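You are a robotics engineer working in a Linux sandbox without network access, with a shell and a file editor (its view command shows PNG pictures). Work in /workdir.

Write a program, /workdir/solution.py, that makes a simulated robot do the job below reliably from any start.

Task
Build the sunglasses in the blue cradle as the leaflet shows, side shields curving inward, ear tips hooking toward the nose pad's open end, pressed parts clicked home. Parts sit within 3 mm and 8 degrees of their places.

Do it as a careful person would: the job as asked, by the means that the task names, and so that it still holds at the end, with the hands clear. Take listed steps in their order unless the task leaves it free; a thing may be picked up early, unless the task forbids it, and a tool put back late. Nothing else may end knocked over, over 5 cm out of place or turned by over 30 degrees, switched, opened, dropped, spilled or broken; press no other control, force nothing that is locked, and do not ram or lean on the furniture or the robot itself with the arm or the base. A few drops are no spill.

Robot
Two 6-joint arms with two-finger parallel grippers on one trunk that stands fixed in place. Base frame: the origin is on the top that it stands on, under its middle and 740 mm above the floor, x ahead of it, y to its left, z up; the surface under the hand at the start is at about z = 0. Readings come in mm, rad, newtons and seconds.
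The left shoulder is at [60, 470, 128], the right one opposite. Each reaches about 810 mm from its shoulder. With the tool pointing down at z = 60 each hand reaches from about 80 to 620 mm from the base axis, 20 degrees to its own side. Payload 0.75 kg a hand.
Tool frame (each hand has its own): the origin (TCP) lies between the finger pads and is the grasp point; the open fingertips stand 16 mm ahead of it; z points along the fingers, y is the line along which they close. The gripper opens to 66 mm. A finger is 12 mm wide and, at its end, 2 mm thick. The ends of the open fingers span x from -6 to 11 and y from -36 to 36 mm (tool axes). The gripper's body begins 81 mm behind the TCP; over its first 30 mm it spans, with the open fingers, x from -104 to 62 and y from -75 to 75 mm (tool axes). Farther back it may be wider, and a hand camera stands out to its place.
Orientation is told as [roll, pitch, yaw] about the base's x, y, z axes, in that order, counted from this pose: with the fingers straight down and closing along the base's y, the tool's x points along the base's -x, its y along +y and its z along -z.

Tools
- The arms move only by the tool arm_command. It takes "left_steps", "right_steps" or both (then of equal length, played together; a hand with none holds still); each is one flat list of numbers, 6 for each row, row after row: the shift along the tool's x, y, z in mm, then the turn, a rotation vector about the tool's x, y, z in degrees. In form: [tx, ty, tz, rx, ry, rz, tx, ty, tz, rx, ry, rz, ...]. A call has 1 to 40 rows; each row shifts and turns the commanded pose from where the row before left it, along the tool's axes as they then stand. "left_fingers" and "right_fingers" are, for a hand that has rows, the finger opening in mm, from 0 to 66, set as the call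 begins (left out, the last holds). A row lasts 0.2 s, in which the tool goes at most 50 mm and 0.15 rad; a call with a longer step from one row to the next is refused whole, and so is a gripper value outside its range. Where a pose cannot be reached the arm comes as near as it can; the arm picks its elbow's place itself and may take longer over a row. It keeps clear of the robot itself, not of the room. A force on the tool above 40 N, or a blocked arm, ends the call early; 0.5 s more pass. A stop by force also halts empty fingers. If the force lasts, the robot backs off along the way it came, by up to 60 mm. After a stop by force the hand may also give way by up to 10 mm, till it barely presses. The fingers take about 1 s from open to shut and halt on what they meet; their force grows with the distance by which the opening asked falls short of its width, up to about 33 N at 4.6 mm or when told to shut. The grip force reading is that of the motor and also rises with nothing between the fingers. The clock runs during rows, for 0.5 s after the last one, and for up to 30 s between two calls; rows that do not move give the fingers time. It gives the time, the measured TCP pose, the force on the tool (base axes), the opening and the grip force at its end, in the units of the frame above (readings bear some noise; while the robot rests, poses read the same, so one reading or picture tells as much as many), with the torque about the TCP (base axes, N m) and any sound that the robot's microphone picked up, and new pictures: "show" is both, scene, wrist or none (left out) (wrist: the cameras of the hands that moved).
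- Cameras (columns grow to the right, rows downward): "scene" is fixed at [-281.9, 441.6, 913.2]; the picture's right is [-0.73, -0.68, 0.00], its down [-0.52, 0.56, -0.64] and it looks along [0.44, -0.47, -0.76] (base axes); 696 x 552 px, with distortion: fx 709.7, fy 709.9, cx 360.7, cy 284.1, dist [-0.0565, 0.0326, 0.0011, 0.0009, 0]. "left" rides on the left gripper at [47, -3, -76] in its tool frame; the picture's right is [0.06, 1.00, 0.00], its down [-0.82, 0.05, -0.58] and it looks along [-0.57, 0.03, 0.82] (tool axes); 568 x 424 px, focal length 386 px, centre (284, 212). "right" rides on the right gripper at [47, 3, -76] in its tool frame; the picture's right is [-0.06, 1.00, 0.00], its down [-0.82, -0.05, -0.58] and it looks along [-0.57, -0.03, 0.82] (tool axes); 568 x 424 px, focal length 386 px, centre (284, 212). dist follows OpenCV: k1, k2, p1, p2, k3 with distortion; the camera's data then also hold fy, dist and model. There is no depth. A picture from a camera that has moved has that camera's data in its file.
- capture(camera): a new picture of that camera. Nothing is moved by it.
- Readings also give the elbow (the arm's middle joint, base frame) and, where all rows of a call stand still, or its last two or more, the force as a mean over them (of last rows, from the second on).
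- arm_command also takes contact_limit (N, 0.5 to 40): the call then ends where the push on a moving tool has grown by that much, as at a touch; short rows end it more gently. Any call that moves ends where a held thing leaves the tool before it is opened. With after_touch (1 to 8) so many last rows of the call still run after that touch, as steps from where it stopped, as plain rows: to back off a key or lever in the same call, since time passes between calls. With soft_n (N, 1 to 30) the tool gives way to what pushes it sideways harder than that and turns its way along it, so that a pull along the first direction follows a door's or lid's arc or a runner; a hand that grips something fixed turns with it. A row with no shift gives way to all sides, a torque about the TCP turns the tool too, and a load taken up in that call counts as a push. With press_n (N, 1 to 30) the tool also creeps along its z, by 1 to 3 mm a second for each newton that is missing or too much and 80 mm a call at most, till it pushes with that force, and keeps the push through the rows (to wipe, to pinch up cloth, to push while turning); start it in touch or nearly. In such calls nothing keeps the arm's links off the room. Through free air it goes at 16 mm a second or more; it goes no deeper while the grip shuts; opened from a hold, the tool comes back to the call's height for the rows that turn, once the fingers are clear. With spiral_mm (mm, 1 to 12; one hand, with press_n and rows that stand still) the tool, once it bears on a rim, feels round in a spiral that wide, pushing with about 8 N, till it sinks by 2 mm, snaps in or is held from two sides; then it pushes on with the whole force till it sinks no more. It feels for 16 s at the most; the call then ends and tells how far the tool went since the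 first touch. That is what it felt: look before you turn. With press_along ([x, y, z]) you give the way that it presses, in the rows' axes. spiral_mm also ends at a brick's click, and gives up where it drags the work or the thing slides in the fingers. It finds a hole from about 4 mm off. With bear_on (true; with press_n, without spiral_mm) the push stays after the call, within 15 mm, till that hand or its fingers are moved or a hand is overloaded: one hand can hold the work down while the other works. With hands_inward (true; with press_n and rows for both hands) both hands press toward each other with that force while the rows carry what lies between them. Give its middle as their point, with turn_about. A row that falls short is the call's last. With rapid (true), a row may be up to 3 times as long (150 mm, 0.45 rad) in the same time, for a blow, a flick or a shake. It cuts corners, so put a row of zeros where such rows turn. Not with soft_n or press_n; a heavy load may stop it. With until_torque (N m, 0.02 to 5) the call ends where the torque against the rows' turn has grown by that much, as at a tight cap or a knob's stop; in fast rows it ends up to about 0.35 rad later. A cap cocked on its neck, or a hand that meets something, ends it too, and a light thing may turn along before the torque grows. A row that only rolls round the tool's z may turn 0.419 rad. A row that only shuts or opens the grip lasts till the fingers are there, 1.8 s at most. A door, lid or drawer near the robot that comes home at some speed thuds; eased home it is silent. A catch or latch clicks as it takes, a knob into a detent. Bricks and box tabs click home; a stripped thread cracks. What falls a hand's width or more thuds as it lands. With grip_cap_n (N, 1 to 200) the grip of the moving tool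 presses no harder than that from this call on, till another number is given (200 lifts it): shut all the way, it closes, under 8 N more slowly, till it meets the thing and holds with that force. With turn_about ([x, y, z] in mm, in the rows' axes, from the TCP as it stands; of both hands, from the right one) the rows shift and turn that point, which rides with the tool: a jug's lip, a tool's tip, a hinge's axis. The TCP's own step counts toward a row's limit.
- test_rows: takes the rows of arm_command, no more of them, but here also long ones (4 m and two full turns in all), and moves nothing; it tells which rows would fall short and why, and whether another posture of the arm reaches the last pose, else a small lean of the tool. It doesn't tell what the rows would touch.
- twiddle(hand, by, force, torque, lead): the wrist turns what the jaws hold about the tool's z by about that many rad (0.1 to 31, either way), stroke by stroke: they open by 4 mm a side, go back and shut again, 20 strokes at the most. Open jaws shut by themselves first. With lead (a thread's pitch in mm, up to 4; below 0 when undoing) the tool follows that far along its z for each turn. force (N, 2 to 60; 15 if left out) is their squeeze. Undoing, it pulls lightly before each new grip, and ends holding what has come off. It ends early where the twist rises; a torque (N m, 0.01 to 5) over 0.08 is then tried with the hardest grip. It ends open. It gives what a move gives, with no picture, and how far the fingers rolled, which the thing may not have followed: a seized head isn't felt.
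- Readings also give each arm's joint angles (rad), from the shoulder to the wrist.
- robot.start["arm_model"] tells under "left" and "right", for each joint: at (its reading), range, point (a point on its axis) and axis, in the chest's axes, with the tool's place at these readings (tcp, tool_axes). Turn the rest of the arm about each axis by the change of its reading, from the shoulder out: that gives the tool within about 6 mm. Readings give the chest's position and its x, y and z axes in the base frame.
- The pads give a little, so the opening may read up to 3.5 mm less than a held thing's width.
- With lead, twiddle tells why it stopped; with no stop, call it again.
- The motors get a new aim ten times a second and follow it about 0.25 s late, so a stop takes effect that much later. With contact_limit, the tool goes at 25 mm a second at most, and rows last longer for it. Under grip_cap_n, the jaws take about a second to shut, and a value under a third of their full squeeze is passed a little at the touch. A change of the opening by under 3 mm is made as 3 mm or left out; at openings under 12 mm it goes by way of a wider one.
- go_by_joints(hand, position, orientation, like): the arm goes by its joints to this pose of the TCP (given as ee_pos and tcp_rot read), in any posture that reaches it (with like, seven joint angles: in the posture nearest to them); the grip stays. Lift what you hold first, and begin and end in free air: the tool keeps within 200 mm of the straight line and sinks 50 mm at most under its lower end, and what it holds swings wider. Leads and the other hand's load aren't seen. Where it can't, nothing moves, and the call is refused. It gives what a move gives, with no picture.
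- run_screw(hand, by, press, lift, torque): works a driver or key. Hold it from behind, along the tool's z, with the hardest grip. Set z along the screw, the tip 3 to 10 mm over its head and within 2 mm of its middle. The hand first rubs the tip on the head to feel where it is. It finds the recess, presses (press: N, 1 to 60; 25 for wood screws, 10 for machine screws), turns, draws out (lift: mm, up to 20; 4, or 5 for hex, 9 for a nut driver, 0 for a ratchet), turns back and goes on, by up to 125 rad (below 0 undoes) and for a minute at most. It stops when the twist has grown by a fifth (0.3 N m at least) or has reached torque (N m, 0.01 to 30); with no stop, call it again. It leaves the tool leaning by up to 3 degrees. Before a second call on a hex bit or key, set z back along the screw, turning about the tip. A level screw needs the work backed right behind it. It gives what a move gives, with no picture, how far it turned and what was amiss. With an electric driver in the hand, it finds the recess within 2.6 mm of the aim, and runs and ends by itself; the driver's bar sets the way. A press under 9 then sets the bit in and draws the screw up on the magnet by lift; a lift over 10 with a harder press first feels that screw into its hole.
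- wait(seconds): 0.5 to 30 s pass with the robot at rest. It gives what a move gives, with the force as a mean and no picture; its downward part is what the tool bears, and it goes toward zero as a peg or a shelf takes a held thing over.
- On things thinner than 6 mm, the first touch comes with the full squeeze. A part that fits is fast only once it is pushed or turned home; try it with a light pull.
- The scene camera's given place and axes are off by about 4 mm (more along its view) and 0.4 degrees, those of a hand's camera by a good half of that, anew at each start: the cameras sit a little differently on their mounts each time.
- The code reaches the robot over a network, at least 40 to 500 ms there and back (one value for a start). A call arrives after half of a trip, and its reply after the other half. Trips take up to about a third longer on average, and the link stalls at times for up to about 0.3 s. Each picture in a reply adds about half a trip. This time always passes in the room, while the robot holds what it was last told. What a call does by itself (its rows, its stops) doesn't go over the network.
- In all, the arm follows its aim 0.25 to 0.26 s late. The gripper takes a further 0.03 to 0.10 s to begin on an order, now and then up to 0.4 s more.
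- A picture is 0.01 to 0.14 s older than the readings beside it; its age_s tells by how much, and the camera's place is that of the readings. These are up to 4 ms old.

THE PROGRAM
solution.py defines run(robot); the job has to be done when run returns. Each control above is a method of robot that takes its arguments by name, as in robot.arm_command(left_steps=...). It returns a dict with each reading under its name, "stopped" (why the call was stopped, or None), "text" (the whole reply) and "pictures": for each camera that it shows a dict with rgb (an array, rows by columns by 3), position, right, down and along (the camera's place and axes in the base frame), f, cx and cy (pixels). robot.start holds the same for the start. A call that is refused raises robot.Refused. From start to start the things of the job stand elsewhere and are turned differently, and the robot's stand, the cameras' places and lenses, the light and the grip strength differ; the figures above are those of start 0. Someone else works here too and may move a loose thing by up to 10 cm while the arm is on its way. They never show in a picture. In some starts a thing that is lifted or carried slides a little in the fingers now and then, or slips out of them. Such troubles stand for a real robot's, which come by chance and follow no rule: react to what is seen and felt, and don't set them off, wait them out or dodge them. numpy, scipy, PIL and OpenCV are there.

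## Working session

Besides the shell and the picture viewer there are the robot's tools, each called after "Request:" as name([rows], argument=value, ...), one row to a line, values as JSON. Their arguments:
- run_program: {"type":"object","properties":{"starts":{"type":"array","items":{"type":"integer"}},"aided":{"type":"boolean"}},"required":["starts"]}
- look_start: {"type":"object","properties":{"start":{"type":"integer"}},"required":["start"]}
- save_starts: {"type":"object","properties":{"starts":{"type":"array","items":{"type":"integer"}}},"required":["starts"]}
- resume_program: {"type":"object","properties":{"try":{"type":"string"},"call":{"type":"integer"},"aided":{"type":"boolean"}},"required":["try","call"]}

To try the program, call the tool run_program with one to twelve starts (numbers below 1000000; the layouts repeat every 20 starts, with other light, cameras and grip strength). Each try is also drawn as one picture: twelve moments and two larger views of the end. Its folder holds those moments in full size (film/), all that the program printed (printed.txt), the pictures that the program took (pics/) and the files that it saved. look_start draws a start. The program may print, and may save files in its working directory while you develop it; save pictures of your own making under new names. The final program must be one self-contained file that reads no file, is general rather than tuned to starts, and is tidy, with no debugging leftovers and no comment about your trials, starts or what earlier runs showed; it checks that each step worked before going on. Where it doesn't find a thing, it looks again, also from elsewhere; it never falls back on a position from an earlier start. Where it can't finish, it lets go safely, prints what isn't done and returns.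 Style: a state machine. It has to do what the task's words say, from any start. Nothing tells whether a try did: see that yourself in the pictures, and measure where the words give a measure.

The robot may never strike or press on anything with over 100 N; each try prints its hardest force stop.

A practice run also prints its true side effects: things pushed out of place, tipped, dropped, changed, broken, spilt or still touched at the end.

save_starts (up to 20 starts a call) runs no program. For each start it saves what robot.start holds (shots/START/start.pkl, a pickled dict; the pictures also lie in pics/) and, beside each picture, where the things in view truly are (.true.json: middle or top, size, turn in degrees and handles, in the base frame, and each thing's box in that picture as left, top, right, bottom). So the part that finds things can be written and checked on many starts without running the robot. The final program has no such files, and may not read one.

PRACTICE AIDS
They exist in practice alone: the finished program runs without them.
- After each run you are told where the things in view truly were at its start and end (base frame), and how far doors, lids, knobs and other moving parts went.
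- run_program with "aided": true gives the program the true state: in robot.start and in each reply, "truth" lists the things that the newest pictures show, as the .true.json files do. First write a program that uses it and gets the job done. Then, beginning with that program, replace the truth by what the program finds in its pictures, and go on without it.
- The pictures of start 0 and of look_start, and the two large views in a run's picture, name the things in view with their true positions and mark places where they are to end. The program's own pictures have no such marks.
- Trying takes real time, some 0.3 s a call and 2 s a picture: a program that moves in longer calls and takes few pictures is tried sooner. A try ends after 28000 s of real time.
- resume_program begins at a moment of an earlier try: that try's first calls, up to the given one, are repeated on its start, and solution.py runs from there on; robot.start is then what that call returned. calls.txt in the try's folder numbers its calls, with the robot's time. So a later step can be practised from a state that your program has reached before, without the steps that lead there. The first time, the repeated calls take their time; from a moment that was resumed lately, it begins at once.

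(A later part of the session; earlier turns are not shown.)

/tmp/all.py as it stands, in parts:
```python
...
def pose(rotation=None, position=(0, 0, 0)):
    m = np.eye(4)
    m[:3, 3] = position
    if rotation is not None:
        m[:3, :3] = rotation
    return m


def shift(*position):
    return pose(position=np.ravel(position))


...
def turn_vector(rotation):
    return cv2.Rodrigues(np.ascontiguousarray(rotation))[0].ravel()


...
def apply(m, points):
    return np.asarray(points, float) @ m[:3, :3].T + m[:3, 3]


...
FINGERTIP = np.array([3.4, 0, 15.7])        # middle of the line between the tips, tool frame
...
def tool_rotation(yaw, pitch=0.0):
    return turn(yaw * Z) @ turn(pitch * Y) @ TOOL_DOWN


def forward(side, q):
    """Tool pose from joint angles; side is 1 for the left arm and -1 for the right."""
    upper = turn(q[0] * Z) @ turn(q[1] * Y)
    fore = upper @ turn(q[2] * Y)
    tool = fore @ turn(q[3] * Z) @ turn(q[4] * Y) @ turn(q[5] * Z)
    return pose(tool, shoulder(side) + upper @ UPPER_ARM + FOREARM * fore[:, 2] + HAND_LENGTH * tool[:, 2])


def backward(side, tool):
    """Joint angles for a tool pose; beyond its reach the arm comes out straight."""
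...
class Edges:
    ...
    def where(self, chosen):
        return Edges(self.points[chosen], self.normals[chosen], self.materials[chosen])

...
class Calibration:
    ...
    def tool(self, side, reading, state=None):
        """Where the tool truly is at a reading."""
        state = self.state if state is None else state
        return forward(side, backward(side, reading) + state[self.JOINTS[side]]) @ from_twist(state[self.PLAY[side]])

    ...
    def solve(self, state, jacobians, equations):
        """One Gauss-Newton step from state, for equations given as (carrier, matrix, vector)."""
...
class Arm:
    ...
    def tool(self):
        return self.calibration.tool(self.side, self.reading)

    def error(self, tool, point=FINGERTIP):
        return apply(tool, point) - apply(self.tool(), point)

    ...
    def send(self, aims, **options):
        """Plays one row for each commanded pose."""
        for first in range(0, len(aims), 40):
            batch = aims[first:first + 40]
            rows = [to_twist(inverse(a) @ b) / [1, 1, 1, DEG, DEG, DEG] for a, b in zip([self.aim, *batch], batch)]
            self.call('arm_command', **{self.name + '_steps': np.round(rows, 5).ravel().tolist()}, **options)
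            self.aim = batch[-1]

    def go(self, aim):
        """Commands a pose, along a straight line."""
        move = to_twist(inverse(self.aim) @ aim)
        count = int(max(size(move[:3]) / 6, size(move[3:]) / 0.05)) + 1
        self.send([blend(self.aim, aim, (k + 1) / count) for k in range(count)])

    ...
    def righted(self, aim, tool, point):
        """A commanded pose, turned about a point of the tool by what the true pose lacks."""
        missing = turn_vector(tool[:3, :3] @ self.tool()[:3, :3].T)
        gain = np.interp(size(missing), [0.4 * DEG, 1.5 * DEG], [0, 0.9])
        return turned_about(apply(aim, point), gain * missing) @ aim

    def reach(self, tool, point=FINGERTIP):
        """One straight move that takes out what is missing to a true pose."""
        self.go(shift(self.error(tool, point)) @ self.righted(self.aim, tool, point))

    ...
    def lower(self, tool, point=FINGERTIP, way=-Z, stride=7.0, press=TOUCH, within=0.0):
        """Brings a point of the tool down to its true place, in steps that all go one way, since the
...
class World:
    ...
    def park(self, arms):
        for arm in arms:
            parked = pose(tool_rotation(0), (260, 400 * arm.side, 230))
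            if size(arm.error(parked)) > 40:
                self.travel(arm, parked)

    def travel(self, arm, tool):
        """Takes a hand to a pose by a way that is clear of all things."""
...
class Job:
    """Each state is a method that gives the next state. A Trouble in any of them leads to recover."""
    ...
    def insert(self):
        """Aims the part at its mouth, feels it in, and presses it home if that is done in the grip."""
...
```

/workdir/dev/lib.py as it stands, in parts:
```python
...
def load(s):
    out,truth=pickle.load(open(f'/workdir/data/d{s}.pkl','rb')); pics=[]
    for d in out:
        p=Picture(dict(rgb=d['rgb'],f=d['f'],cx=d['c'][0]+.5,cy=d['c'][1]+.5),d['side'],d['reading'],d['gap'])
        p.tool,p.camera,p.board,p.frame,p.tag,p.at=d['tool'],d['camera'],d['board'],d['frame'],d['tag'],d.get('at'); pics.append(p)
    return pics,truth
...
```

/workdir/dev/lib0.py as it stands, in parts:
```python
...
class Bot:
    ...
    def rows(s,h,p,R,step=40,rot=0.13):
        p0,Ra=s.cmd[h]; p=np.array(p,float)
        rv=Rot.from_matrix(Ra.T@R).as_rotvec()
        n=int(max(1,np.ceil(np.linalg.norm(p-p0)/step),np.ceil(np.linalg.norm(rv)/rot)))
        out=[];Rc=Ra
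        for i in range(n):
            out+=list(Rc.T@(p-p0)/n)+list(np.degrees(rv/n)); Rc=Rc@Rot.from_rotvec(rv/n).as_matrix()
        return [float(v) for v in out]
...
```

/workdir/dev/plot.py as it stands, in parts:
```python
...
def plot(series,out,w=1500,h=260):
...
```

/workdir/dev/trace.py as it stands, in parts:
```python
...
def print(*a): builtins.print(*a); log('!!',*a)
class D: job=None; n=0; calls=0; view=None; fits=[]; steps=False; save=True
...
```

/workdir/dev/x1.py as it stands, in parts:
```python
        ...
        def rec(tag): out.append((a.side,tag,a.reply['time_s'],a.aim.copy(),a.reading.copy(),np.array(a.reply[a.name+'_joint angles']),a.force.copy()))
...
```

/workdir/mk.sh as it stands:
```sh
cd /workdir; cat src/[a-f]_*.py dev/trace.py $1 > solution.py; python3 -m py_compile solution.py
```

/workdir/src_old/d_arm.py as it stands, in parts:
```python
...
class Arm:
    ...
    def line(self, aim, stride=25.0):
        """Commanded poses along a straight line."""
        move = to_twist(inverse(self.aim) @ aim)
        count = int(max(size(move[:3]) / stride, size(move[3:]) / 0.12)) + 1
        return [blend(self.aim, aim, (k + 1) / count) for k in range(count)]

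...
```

View /tmp/a.png

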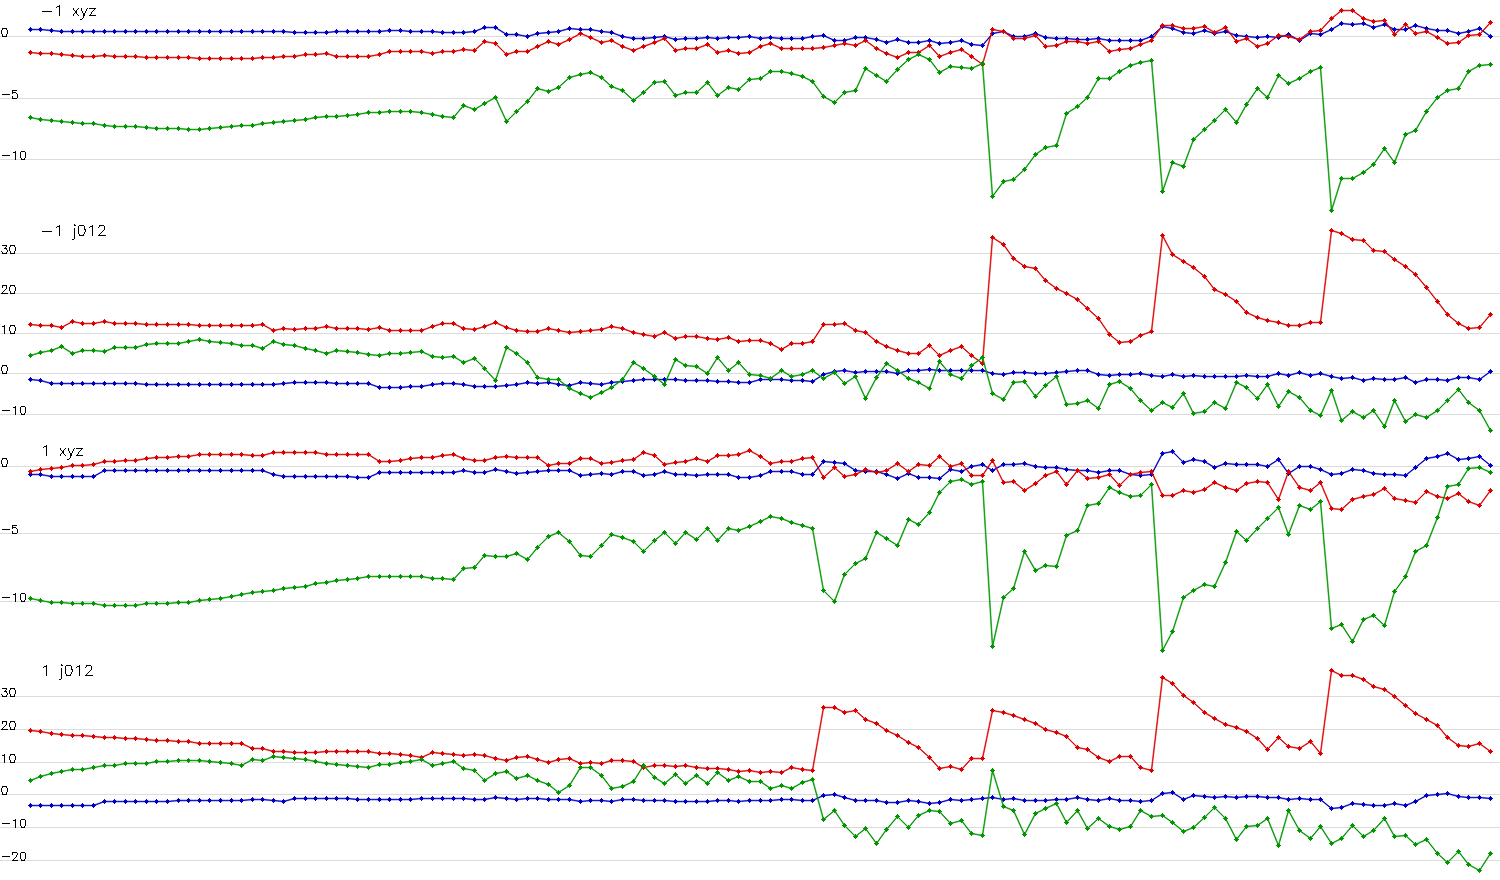

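```bash
cd /workdir && cat > dev/x2.py <<'EOF'
from scipy.optimize import lsq_linear
def jac(a,point):
    q=backward(a.side,a.reading); T=a.reading; J=np.zeros((6,6))
    for j in range(6):
        N=forward(a.side,q+1e-4*np.eye(6)[j]); J[:3,j]=(apply(N,point)-apply(T,point))/1e-4; J[3:,j]=turn_vector(N[:3,:3]@T[:3,:3].T)/1e-4
    return J
def run(robot):
    Jb=Job(robot); D.job=Jb; W=Jb.world; out=[]; rng=np.random.default_rng(0)
    for a in W.arms[::-1]: W.park([a])
    for a in W.arms[::-1]:
      for (pos,yaw,pitch) in (((199,-10*a.side,120),-a.side*1.5,0),((199,110*a.side,130),0,0),((195,40*a.side,130),-a.side*1.2,-.6)):
        for mode,gain in (('cart',.7),('cart',.35),('wrist',.5),('mono',.5),('mono',.8)):
            T=pose(tool_rotation(yaw,pitch),pos)@shift(-FINGERTIP); P=FINGERTIP
            W.travel(a,shift(rng.normal()*20,rng.normal()*20,110)@T); W.travel(a,shift(0,0,45)@T); a.reach(shift(0,0,35)@T); rows=[]; flags=[12,5]
            for k in range(40):
                e=a.error(T,P); rot=turn_vector(T[:3,:3]@a.tool()[:3,:3].T); rows.append(np.r_[e,rot*57.3]); h=-e[2]
                if h<-4: break
                if flags and h<flags[0]: T=shift(*rng.normal(0,flags.pop(0)/16,2),0)@T; e=a.error(T,P)
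                step=np.clip(.3*h,1,6); lat=e*[1,1,0]; J=jac(a,P); q=backward(a.side,a.aim)
                g=max(gain,.7) if step>3 else gain
                if mode=='cart': a.go(shift(g*lat-step*Z)@(a.righted(a.aim,T,P) if step>3 else a.aim)); continue
                ff=np.linalg.solve(J,np.r_[-step*Z,rot*.7*(step>3)])
                if mode=='wrist':
                    w=np.array([1,.1,.3,.5,1,0]); dq=ff+w*np.linalg.lstsq(J[:3]*w,g*lat,rcond=None)[0]
                else:
                    d=np.linalg.solve(J,np.r_[-Z,0,0,0]); wt=np.r_[1,1,.3,[60 if step>3 else 25]*3]
                    lo=np.where(d>3e-4,0,-1.); hi=np.where(d<-3e-4,0,1.)
                    A=np.vstack([J*wt[:,None],np.diag([5,20,10,20,5,5.])]); b=np.r_[np.r_[g*lat-step*Z,rot*(.7 if step>3 else 0)]*wt,np.array([5,20,10,20,5,5.])*d*step]
                    dq=lsq_linear(A,b,(lo,hi)).x
                a.go(forward(a.side,q+dq))
            out.append((a.side,pitch,yaw,mode,gain,np.array(rows)))
      W.park([a])
    pickle.dump(out,open('rec.pkl','wb'))
EOF
sh mk.sh dev/x2.py; cat > /tmp/t.py <<'EOF'
import pickle,numpy as np,sys,glob
np.set_printoptions(precision=2,suppress=True,linewidth=200)
R=sum((pickle.load(open(f,'rb')) for f in glob.glob(f'/workdir/runs/{sys.argv[1]}_*/rec.pkl')),[])
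for m in dict.fromkeys((r[3],r[4]) for r in R):
    rs=[r[5] for r in R if (r[3],r[4])==m]
    near=np.vstack([r[(r[:,2]>-2.5)] for r in rs]); mid=np.vstack([r[(r[:,2]<-2.5)&(r[:,2]>-25)] for r in rs])
    print(m,'steps %.1f'%np.mean([len(r) for r in rs]),'near rms',np.sqrt((near[:,[0,1,3,4,5]]**2).mean(0)),'p90 %.2f max %.2f'%(np.percentile(np.linalg.norm(near[:,:2],axis=1),90),np.linalg.norm(near[:,:2],axis=1).max()),'mid rms',np.sqrt((mid[:,:2]**2).mean(0)),'each',np.array([np.sqrt((r[r[:,2]>-2.5][:,:2]**2).sum(1).mean()) for r in rs]))
EOF
```

```text
(no output)
```

Request:
run_program(starts=[0,21], aided=true)

```text
start 0: the program crashed; ended at 34 s after 25 calls; force stops 0; side effects: none; picture: runs/026_start0/film.png
truly, at the start (base frame, mm): black side shield middle [132.0, 35.0, 20.0], turned 50.0 degrees; black side shield middle [261.0, 64.0, 20.0], turned 47.0 degrees; brown lens middle [120.0, 100.0, 23.0], turned -90.0 degrees; red temple arm middle [230.0, -163.0, 59.0], turned -90.0 degrees; yellow ear tip middle [222.0, 175.0, 39.0], turned -90.0 degrees; brown lens middle [120.0, -160.0, 23.0], turned -90.0 degrees; blue temple arm middle [230.0, 107.0, 59.0], turned -90.0 degrees; green ear tip middle [222.0, -235.0, 39.0], turned -90.0 degrees; orange nose pad middle [265.0, 193.0, 14.0], turned -91.0 degrees; white frame front middle [195.0, -30.0, 24.0], turned -90.0 degrees; sunglasses board middle [175.0, -30.0, 17.0], turned -90.0 degrees; sunglasses leaflet middle [514.0, -69.0, 133.0], turned -79.0 degrees
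truly, at the end (base frame, mm): black side shield middle [132.0, 35.0, 20.0], turned 50.0 degrees; black side shield middle [261.0, 64.0, 20.0], turned 47.0 degrees; brown lens middle [120.0, 100.0, 23.0], turned -90.0 degrees; red temple arm middle [230.0, -163.0, 59.0], turned -90.0 degrees; yellow ear tip middle [222.0, 175.0, 39.0], turned -90.0 degrees; brown lens middle [120.0, -160.0, 23.0], turned -90.0 degrees; blue temple arm middle [230.0, 107.0, 59.0], turned -90.0 degrees; green ear tip middle [222.0, -235.0, 39.0], turned -90.0 degrees; orange nose pad middle [265.0, 193.0, 14.0], turned -91.0 degrees; white frame front middle [195.0, -30.0, 24.0], turned -90.0 degrees; sunglasses board middle [175.0, -30.0, 17.0], turned -90.0 degrees; sunglasses leaflet middle [514.0, -69.0, 133.0], turned -79.0 degrees
Traceback (most recent call last):
  File "solution.py", line 2073, in run
    W.travel(a,shift(rng.normal()*20,rng.normal()*20,110)@T); W.travel(a,shift(0,0,45)@T); a.reach(shift(0,0,35)@T); rows=[]; flags=[12,5]
    ~~~~~~~~^^^^^^^^^^^^^^^^^^^^^^^^^^^^^^^^^^^^^^^^^^^^^^^^
  File "solution.py", line 1976, in g
    r=f(*a,**k)
  File "solution.py", line 1548, in travel
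    raise Trouble('there is no clear way for the hand')
<run_path>.Trouble: there is no clear way for the hand

start 21: the program crashed; ended at 40 s after 26 calls; force stops 0; side effects: none; picture: runs/026_start21/film.png
truly, at the start (base frame, mm): black side shield middle [263.0, -40.0, 20.0], turned 22.0 degrees; black side shield middle [103.0, -93.0, 20.0], turned 42.0 degrees; red temple arm middle [230.0, -163.0, 59.0], turned -90.0 degrees; yellow ear tip middle [222.0, 175.0, 39.0], turned -90.0 degrees; brown lens middle [120.0, -160.0, 23.0], turned -90.0 degrees; blue temple arm middle [230.0, 107.0, 59.0], turned -90.0 degrees; green ear tip middle [222.0, -235.0, 39.0], turned -90.0 degrees; orange nose pad middle [75.0, 155.0, 14.0], turned -133.0 degrees; white frame front middle [195.0, -30.0, 24.0], turned -90.0 degrees; sunglasses board middle [175.0, -30.0, 17.0], turned -90.0 degrees; sunglasses leaflet middle [474.0, -151.0, 133.0], turned -106.0 degrees
truly, at the end (base frame, mm): black side shield middle [263.0, -40.0, 20.0], turned 22.0 degrees; black side shield middle [103.0, -93.0, 20.0], turned 42.0 degrees; brown lens middle [120.0, 100.0, 23.0], turned -90.0 degrees; red temple arm middle [230.0, -163.0, 59.0], turned -90.0 degrees; yellow ear tip middle [222.0, 175.0, 39.0], turned -90.0 degrees; brown lens middle [120.0, -160.0, 23.0], turned -90.0 degrees; blue temple arm middle [230.0, 107.0, 59.0], turned -90.0 degrees; green ear tip middle [222.0, -235.0, 39.0], turned -90.0 degrees; orange nose pad middle [75.0, 155.0, 14.0], turned -133.0 degrees; white frame front middle [195.0, -30.0, 24.0], turned -90.0 degrees; sunglasses board middle [175.0, -30.0, 17.0], turned -90.0 degrees; sunglasses leaflet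 middle [474.0, -151.0, 133.0], turned -106.0 degrees
Traceback (most recent call last):
  File "solution.py", line 2073, in run
    W.travel(a,shift(rng.normal()*20,rng.normal()*20,110)@T); W.travel(a,shift(0,0,45)@T); a.reach(shift(0,0,35)@T); rows=[]; flags=[12,5]
    ~~~~~~~~^^^^^^^^^^^^^^^^^^^^^^^^^^^^^^^^^^^^^^^^^^^^^^^^
  File "solution.py", line 1976, in g
    r=f(*a,**k)
  File "solution.py", line 1548, in travel
    raise Trouble('there is no clear way for the hand')
<run_path>.Trouble: there is no clear way for the hand
```

```bash
cd /workdir && python3 /tmp/t.py 026
```

```text
(no output)
```

```bash
cd /workdir && sed -i 's/W.travel(a,shift(rng.normal()\*20,rng.normal()\*20,110)@T)/W.travel(a,shift(rng.normal()*20,a.side*60,80)@T)/' dev/x2.py && sh mk.sh dev/x2.py
```

```text
(no output)
```

Request:
run_program(starts=[0,21], aided=true)

```text
start 0: the program ran to its end; ended at 665 s after 600 calls; force stops 0; side effects: none; picture: runs/027_start0/film.png
truly, at the start (base frame, mm): black side shield middle [132.0, 35.0, 20.0], turned 50.0 degrees; black side shield middle [261.0, 64.0, 20.0], turned 47.0 degrees; brown lens middle [120.0, 100.0, 23.0], turned -90.0 degrees; red temple arm middle [230.0, -163.0, 59.0], turned -90.0 degrees; yellow ear tip middle [222.0, 175.0, 39.0], turned -90.0 degrees; brown lens middle [120.0, -160.0, 23.0], turned -90.0 degrees; blue temple arm middle [230.0, 107.0, 59.0], turned -90.0 degrees; green ear tip middle [222.0, -235.0, 39.0], turned -90.0 degrees; orange nose pad middle [265.0, 193.0, 14.0], turned -91.0 degrees; white frame front middle [195.0, -30.0, 24.0], turned -90.0 degrees; sunglasses board middle [175.0, -30.0, 17.0], turned -90.0 degrees; sunglasses leaflet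 middle [514.0, -69.0, 133.0], turned -79.0 degrees
truly, at the end (base frame, mm): black side shield middle [132.0, 35.0, 20.0], turned 50.0 degrees; black side shield middle [261.0, 64.0, 20.0], turned 47.0 degrees; brown lens middle [120.0, 100.0, 23.0], turned -90.0 degrees; red temple arm middle [230.0, -163.0, 59.0], turned -90.0 degrees; yellow ear tip middle [222.0, 175.0, 39.0], turned -90.0 degrees; brown lens middle [120.0, -160.0, 23.0], turned -90.0 degrees; blue temple arm middle [230.0, 107.0, 59.0], turned -90.0 degrees; green ear tip middle [222.0, -235.0, 39.0], turned -90.0 degrees; orange nose pad middle [265.0, 193.0, 14.0], turned -91.0 degrees; white frame front middle [195.0, -30.0, 24.0], turned -90.0 degrees; sunglasses board middle [175.0, -30.0, 17.0], turned -90.0 degrees; sunglasses leaflet middle [514.0, -69.0, 133.0], turned -79.0 degrees

start 21: the program ran to its end; ended at 758 s after 588 calls; force stops 0; side effects: none; picture: runs/027_start21/film.png
truly, at the start (base frame, mm): black side shield middle [263.0, -40.0, 20.0], turned 22.0 degrees; black side shield middle [103.0, -93.0, 20.0], turned 42.0 degrees; red temple arm middle [230.0, -163.0, 59.0], turned -90.0 degrees; yellow ear tip middle [222.0, 175.0, 39.0], turned -90.0 degrees; brown lens middle [120.0, -160.0, 23.0], turned -90.0 degrees; blue temple arm middle [230.0, 107.0, 59.0], turned -90.0 degrees; green ear tip middle [222.0, -235.0, 39.0], turned -90.0 degrees; orange nose pad middle [75.0, 155.0, 14.0], turned -133.0 degrees; white frame front middle [195.0, -30.0, 24.0], turned -90.0 degrees; sunglasses board middle [175.0, -30.0, 17.0], turned -90.0 degrees; sunglasses leaflet middle [474.0, -151.0, 133.0], turned -106.0 degrees
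truly, at the end (base frame, mm): black side shield middle [263.0, -40.0, 20.0], turned 22.0 degrees; black side shield middle [103.0, -93.0, 20.0], turned 42.0 degrees; red temple arm middle [230.0, -163.0, 59.0], turned -90.0 degrees; yellow ear tip middle [222.0, 175.0, 39.0], turned -90.0 degrees; brown lens middle [120.0, -160.0, 23.0], turned -90.0 degrees; blue temple arm middle [230.0, 107.0, 59.0], turned -90.0 degrees; green ear tip middle [222.0, -235.0, 39.0], turned -90.0 degrees; orange nose pad middle [75.0, 155.0, 14.0], turned -133.0 degrees; sunglasses leaflet middle [474.0, -151.0, 133.0], turned -106.0 degrees; white frame front middle [195.0, -30.0, 24.0], turned -90.0 degrees; sunglasses board middle [175.0, -30.0, 17.0], turned -90.0 degrees
```

```bash
cd /workdir && python3 /tmp/t.py 027
```

```text
('cart', 0.7) steps 17.2 near rms [0.57 0.46 0.43 0.15 0.17] p90 1.08 max 1.53 mid rms [0.73 0.63] each [0.44 0.59 0.6  0.8  0.95 0.9  1.14 0.24 0.95 0.51 0.72 0.61]
('cart', 0.35) steps 17.8 near rms [0.54 0.51 0.38 0.16 0.13] p90 1.10 max 1.60 mid rms [0.79 0.6 ] each [0.39 0.64 1.02 0.8  0.68 0.42 0.88 0.52 0.68 0.84 1.14 0.5 ]
('wrist', 0.5) steps 17.7 near rms [0.51 0.5  0.37 0.16 0.23] p90 1.11 max 1.88 mid rms [0.67 0.64] each [0.98 0.89 0.74 0.56 0.62 0.52 0.81 0.61 0.53 0.42 0.94 0.75]
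('mono', 0.5) steps 17.3 near rms [0.48 0.5  0.28 0.18 0.19] p90 1.08 max 1.81 mid rms [0.82 0.64] each [0.59 1.09 0.3  0.87 0.33 0.53 0.65 0.68 0.42 0.62 1.01 0.74]
('mono', 0.8) steps 18.1 near rms [0.5  0.53 0.39 0.19 0.15] p90 1.13 max 2.08 mid rms [0.73 0.6 ] each [0.91 0.66 0.72 0.42 0.6  0.63 0.97 0.38 1.16 0.54 0.63 0.69]
```

```bash
cd /workdir && cat > /tmp/t2.py <<'EOF'
import pickle,numpy as np,sys,glob,cv2
R=sum((pickle.load(open(f,'rb')) for f in glob.glob(f'/workdir/runs/{sys.argv[1]}_*/rec.pkl')),[])
rows=[]
for m in dict.fromkeys((r[3],r[4]) for r in R):
    row=[]
    for r in [r for r in R if (r[3],r[4])==m]:
        im=np.full((200,160,3),255,np.uint8); e=r[5]
        for v in (-1,0,1): cv2.line(im,(0,100-v*40),(160,100-v*40),(200,200,200))
        cv2.line(im,(0,0),(0,200),(0,0,0))
        for k,c in ((0,(255,0,0)),(1,(0,0,255))):
            P=np.c_[5+np.arange(len(e))*7,100-e[:,k]*40].astype(np.int32); cv2.polylines(im,[P],False,c,1,cv2.LINE_AA)
            for p,h in zip(P,e[:,2]): cv2.circle(im,tuple(p.tolist()),2 if h>-2.5 else 1,c,-1)
        cv2.putText(im,f'{m} {r[0]}',(3,12),0,.4,(0,0,0)); row.append(im)
    rows.append(np.hstack(row))
cv2.imwrite('/tmp/a.png',np.vstack(rows))
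EOF
python3 /tmp/t2.py 027
```

```text
(no output)
```

View /tmp/a.png

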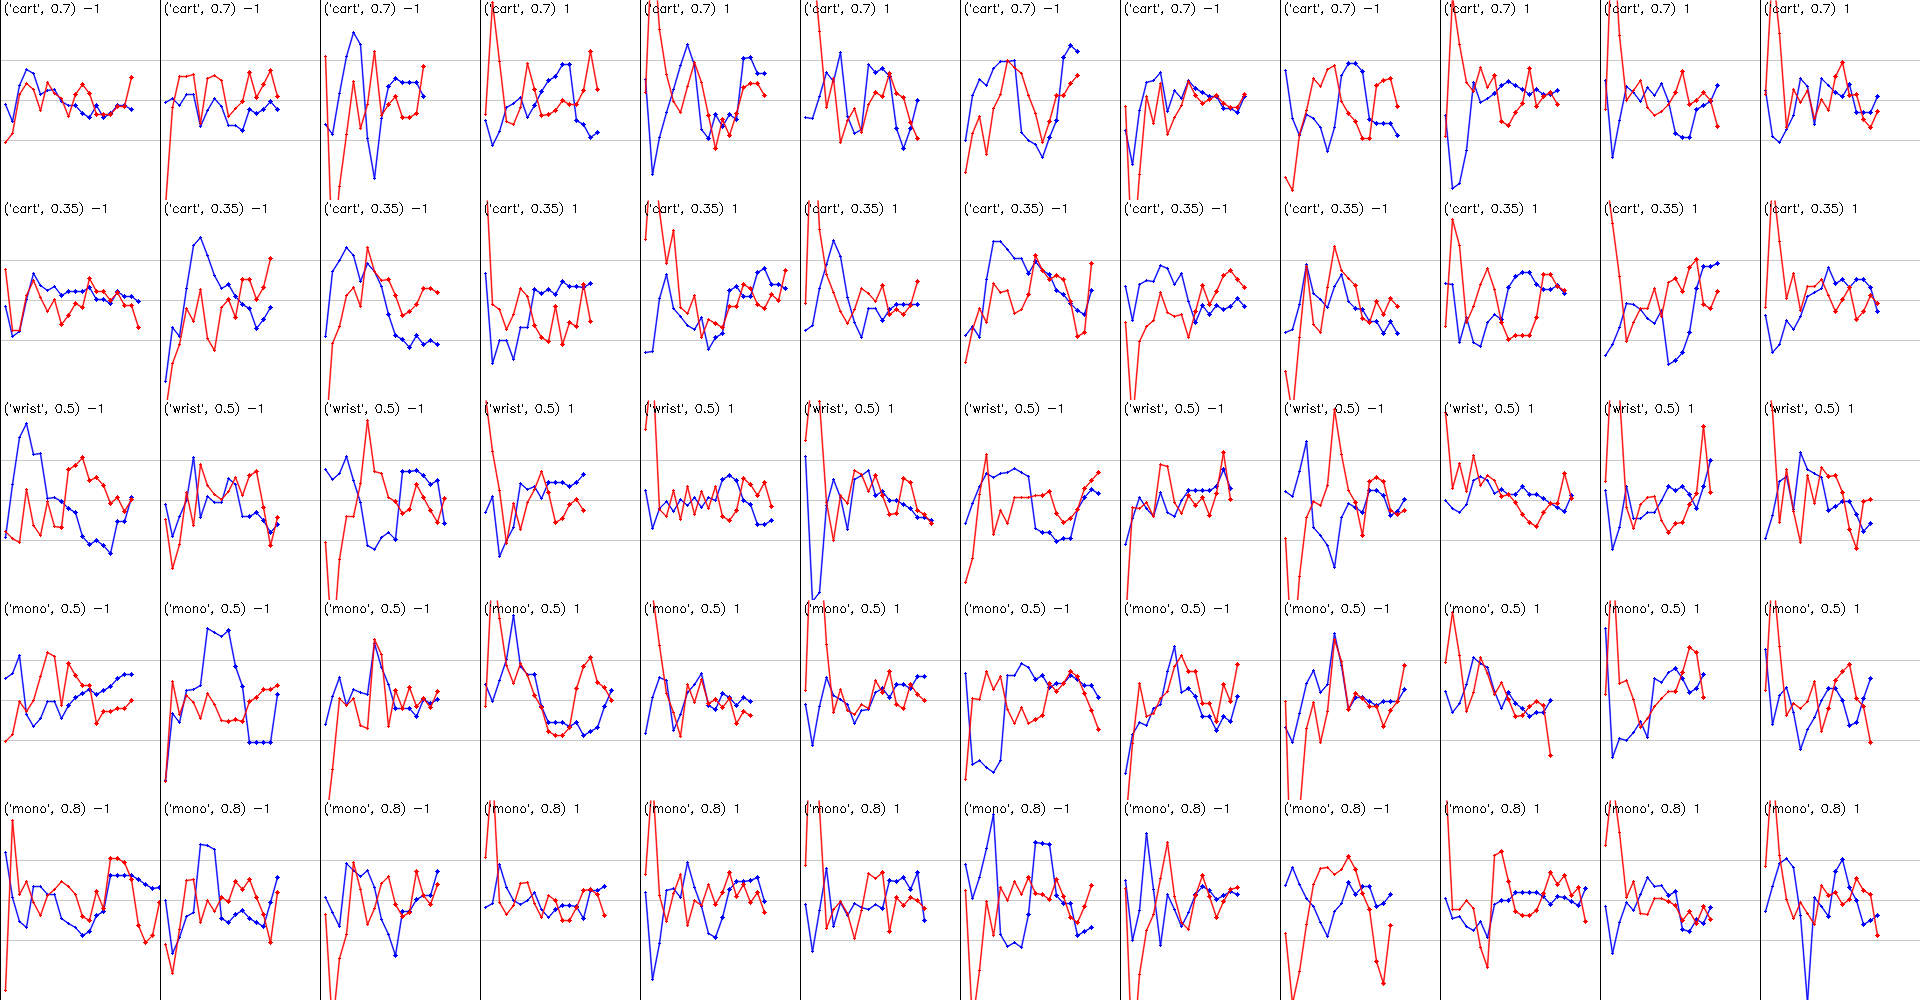

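```bash
cd /workdir && cat > dev/x3.py <<'EOF'
def run(robot):
    Jb=Job(robot); D.job=Jb; W=Jb.world; out=[]; rng=np.random.default_rng(0)
    for a in W.arms[::-1]: W.park([a])
    prof=dict(ret1=[-1,0],ret3=[-1.5,-1,-.5,0],slow=[-1,-.8,-.6,-.45,-.3,-.2,-.1,0],deg=[1,-.85,.7,-.55,.4,-.3,.2,-.1,0],deg2=[1,1,-.7,-.7,.45,.45,-.25,-.25,0])
    A=np.array([.007,0,0,0,.014,0])
    for a in W.arms[::-1]:
        T=pose(tool_rotation(-a.side*1.5),(199,30*a.side,130))@shift(-FINGERTIP)
        W.travel(a,shift(0,0,45)@T); a.reach(shift(0,0,35)@T); a.lower(T); q0=backward(a.side,a.aim)
        for name,p in prof.items():
            for k in range(14):
                q=q0+A*rng.uniform(-.35,.35,6)
                a.send([forward(a.side,q+A*s) for s in p]); out.append((a.side,name,q,backward(a.side,a.reading),apply(a.reading,FINGERTIP),apply(a.aim,FINGERTIP)))
        for rep in range(4):
            a.go(shift(0,0,30)@a.aim); a.lower(T); q=backward(a.side,a.aim)
            for k in range(12):
                out.append((a.side,f'plunge{rep}',q,backward(a.side,a.reading),apply(a.reading,FINGERTIP),apply(a.aim,FINGERTIP)))
                q=q+np.array([0,.002,0,0,0,0]); a.send([forward(a.side,q)])
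        W.park([a])
    pickle.dump(out,open('rec.pkl','wb'))
EOF
sh mk.sh dev/x3.py; cat > /tmp/t.py <<'EOF'
import pickle,numpy as np,sys,glob
np.set_printoptions(precision=1,suppress=True,linewidth=200)
for f in sorted(glob.glob(f'/workdir/runs/{sys.argv[1]}_*/rec.pkl')):
  R=pickle.load(open(f,'rb'))
  for m in dict.fromkeys(r[:2] for r in R):
    c,q,p,pa=(np.array([r[k] for r in R if r[:2]==m]) for k in (2,3,4,5))
    if 'plunge' in m[1]: d=p-p[0]; print(m,'max lat',np.abs(d[:,:2]).max(0),'z',d[:,2])
    else: print(m,'lag mean',((c-q).mean(0)*1000)[[0,4]],'sd',((c-q).std(0)*1000)[[0,4]],'xyz sd',np.round((p-pa).std(0),2).tolist())
EOF
```

```text
(no output)
```

Request:
run_program(starts=[22], aided=true)

```text
start 22: the program ran to its end; ended at 447 s after 322 calls; force stops 0; side effects: none; picture: runs/028_start22/film.png
truly, at the start (base frame, mm): black side shield middle [90.0, 270.0, 20.0], turned -45.0 degrees; black side shield middle [301.0, -198.0, 7.0], turned -34.0 degrees; brown lens middle [120.0, 200.0, 23.0], turned -90.0 degrees; red temple arm middle [230.0, -63.0, 59.0], turned -90.0 degrees; yellow ear tip middle [222.0, 275.0, 39.0], turned -90.0 degrees; brown lens middle [120.0, -60.0, 23.0], turned -90.0 degrees; blue temple arm middle [230.0, 207.0, 59.0], turned -90.0 degrees; green ear tip middle [222.0, -135.0, 39.0], turned -90.0 degrees; orange nose pad middle [127.0, -159.0, 14.0], turned 20.0 degrees; sunglasses leaflet middle [421.0, 122.0, 133.0], turned -91.0 degrees; white frame front middle [195.0, 70.0, 24.0], turned -90.0 degrees; sunglasses board middle [175.0, 70.0, 17.0], turned -90.0 degrees
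truly, at the end (base frame, mm): black side shield middle [90.0, 270.0, 20.0], turned -45.0 degrees; black side shield middle [301.0, -198.0, 7.0], turned -34.0 degrees; brown lens middle [120.0, 200.0, 23.0], turned -90.0 degrees; red temple arm middle [230.0, -63.0, 59.0], turned -90.0 degrees; yellow ear tip middle [222.0, 275.0, 39.0], turned -90.0 degrees; brown lens middle [120.0, -60.0, 23.0], turned -90.0 degrees; blue temple arm middle [230.0, 207.0, 59.0], turned -90.0 degrees; green ear tip middle [222.0, -135.0, 39.0], turned -90.0 degrees; orange nose pad middle [127.0, -159.0, 14.0], turned 20.0 degrees; sunglasses leaflet middle [421.0, 122.0, 133.0], turned -91.0 degrees; white frame front middle [195.0, 70.0, 24.0], turned -90.0 degrees; sunglasses board middle [175.0, 70.0, 17.0], turned -90.0 degrees
```

```bash
cd /workdir && python3 /tmp/t.py 028
```

```text
(-1, 'ret1') lag mean [1.5 4.1] sd [1.  2.8] xyz sd [0.47, 0.78, 0.6]
(-1, 'ret3') lag mean [2.3 8.4] sd [1.3 2.4] xyz sd [0.66, 0.53, 0.66]
(-1, 'slow') lag mean [0.3 4.4] sd [2.5 1.8] xyz sd [0.87, 0.62, 0.78]
(-1, 'deg') lag mean [-5.  -0.8] sd [1.2 3.3] xyz sd [0.45, 0.46, 0.64]
(-1, 'deg2') lag mean [-4.3 -0.2] sd [1.2 2.7] xyz sd [0.56, 0.61, 0.83]
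(-1, 'plunge0') max lat [0.4 1.3] z [  0.   -1.1  -1.4  -1.6  -2.4  -5.7  -5.8  -5.9  -6.5  -8.4  -8.8 -10.6]
(-1, 'plunge1') max lat [1.4 1.5] z [ 0.   0.1  0.2  0.1 -0.1 -0.7 -2.5 -2.3 -2.1 -2.  -2.  -1.9]
(-1, 'plunge2') max lat [0.8 1.9] z [ 0.   0.  -0.7 -1.1 -1.5 -1.5 -1.4 -1.4 -1.4 -3.1 -3.4 -2.9]
(-1, 'plunge3') max lat [1.5 2.3] z [ 0.  -0.5 -1.9 -3.  -3.1 -3.  -3.  -2.1 -2.  -2.  -2.  -2.1]
(1, 'ret1') lag mean [1.2 2.7] sd [1.2 2.6] xyz sd [0.54, 0.67, 0.23]
(1, 'ret3') lag mean [1.3 5.5] sd [1.4 4. ] xyz sd [0.69, 0.93, 0.35]
(1, 'slow') lag mean [-3.1 -4.6] sd [2.2 6.4] xyz sd [0.91, 0.91, 0.41]
(1, 'deg') lag mean [ -9.2 -13.3] sd [1.1 3.2] xyz sd [0.6, 0.58, 0.93]
(1, 'deg2') lag mean [-7.5 -9.4] sd [1.1 2.9] xyz sd [0.64, 0.52, 0.55]
(1, 'plunge0') max lat [1.3 2.7] z [ 0.  -1.5 -1.5 -1.5 -1.4 -2.1 -2.2 -2.2 -2.2 -2.  -2.  -2. ]
(1, 'plunge1') max lat [0.3 1.7] z [ 0.  -0.3 -2.6 -2.8 -2.7 -2.7 -2.8 -3.  -3.5 -3.6 -5.1 -5.1]
(1, 'plunge2') max lat [0.8 2.3] z [ 0.  -1.2 -1.1 -1.1 -0.8 -1.2 -1.3 -1.4 -2.1 -2.  -2.  -2. ]
(1, 'plunge3') max lat [0.6 1.2] z [ 0.  -0.6 -0.7 -0.7 -0.8 -1.  -0.9 -1.  -1.  -1.1 -1.5 -1.9]
```

```bash
cd /workdir && cat > /tmp/t2.py <<'EOF'
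import pickle,numpy as np,sys
sys.path.insert(0,'dev'); from plot import plot
R=[r for r in pickle.load(open('/workdir/runs/028_start22/rec.pkl','rb')) if r[0]==1]
c=np.array([r[2] for r in R]); q=np.array([r[3] for r in R])
plot([(f'j{j}',[(c[:,j]-c[0,j])*1000,(q[:,j]-c[0,j])*1000]) for j in range(6)],'/tmp/a.png',1500,170)
EOF
python3 /tmp/t2.py
```

```text
(no output)
```

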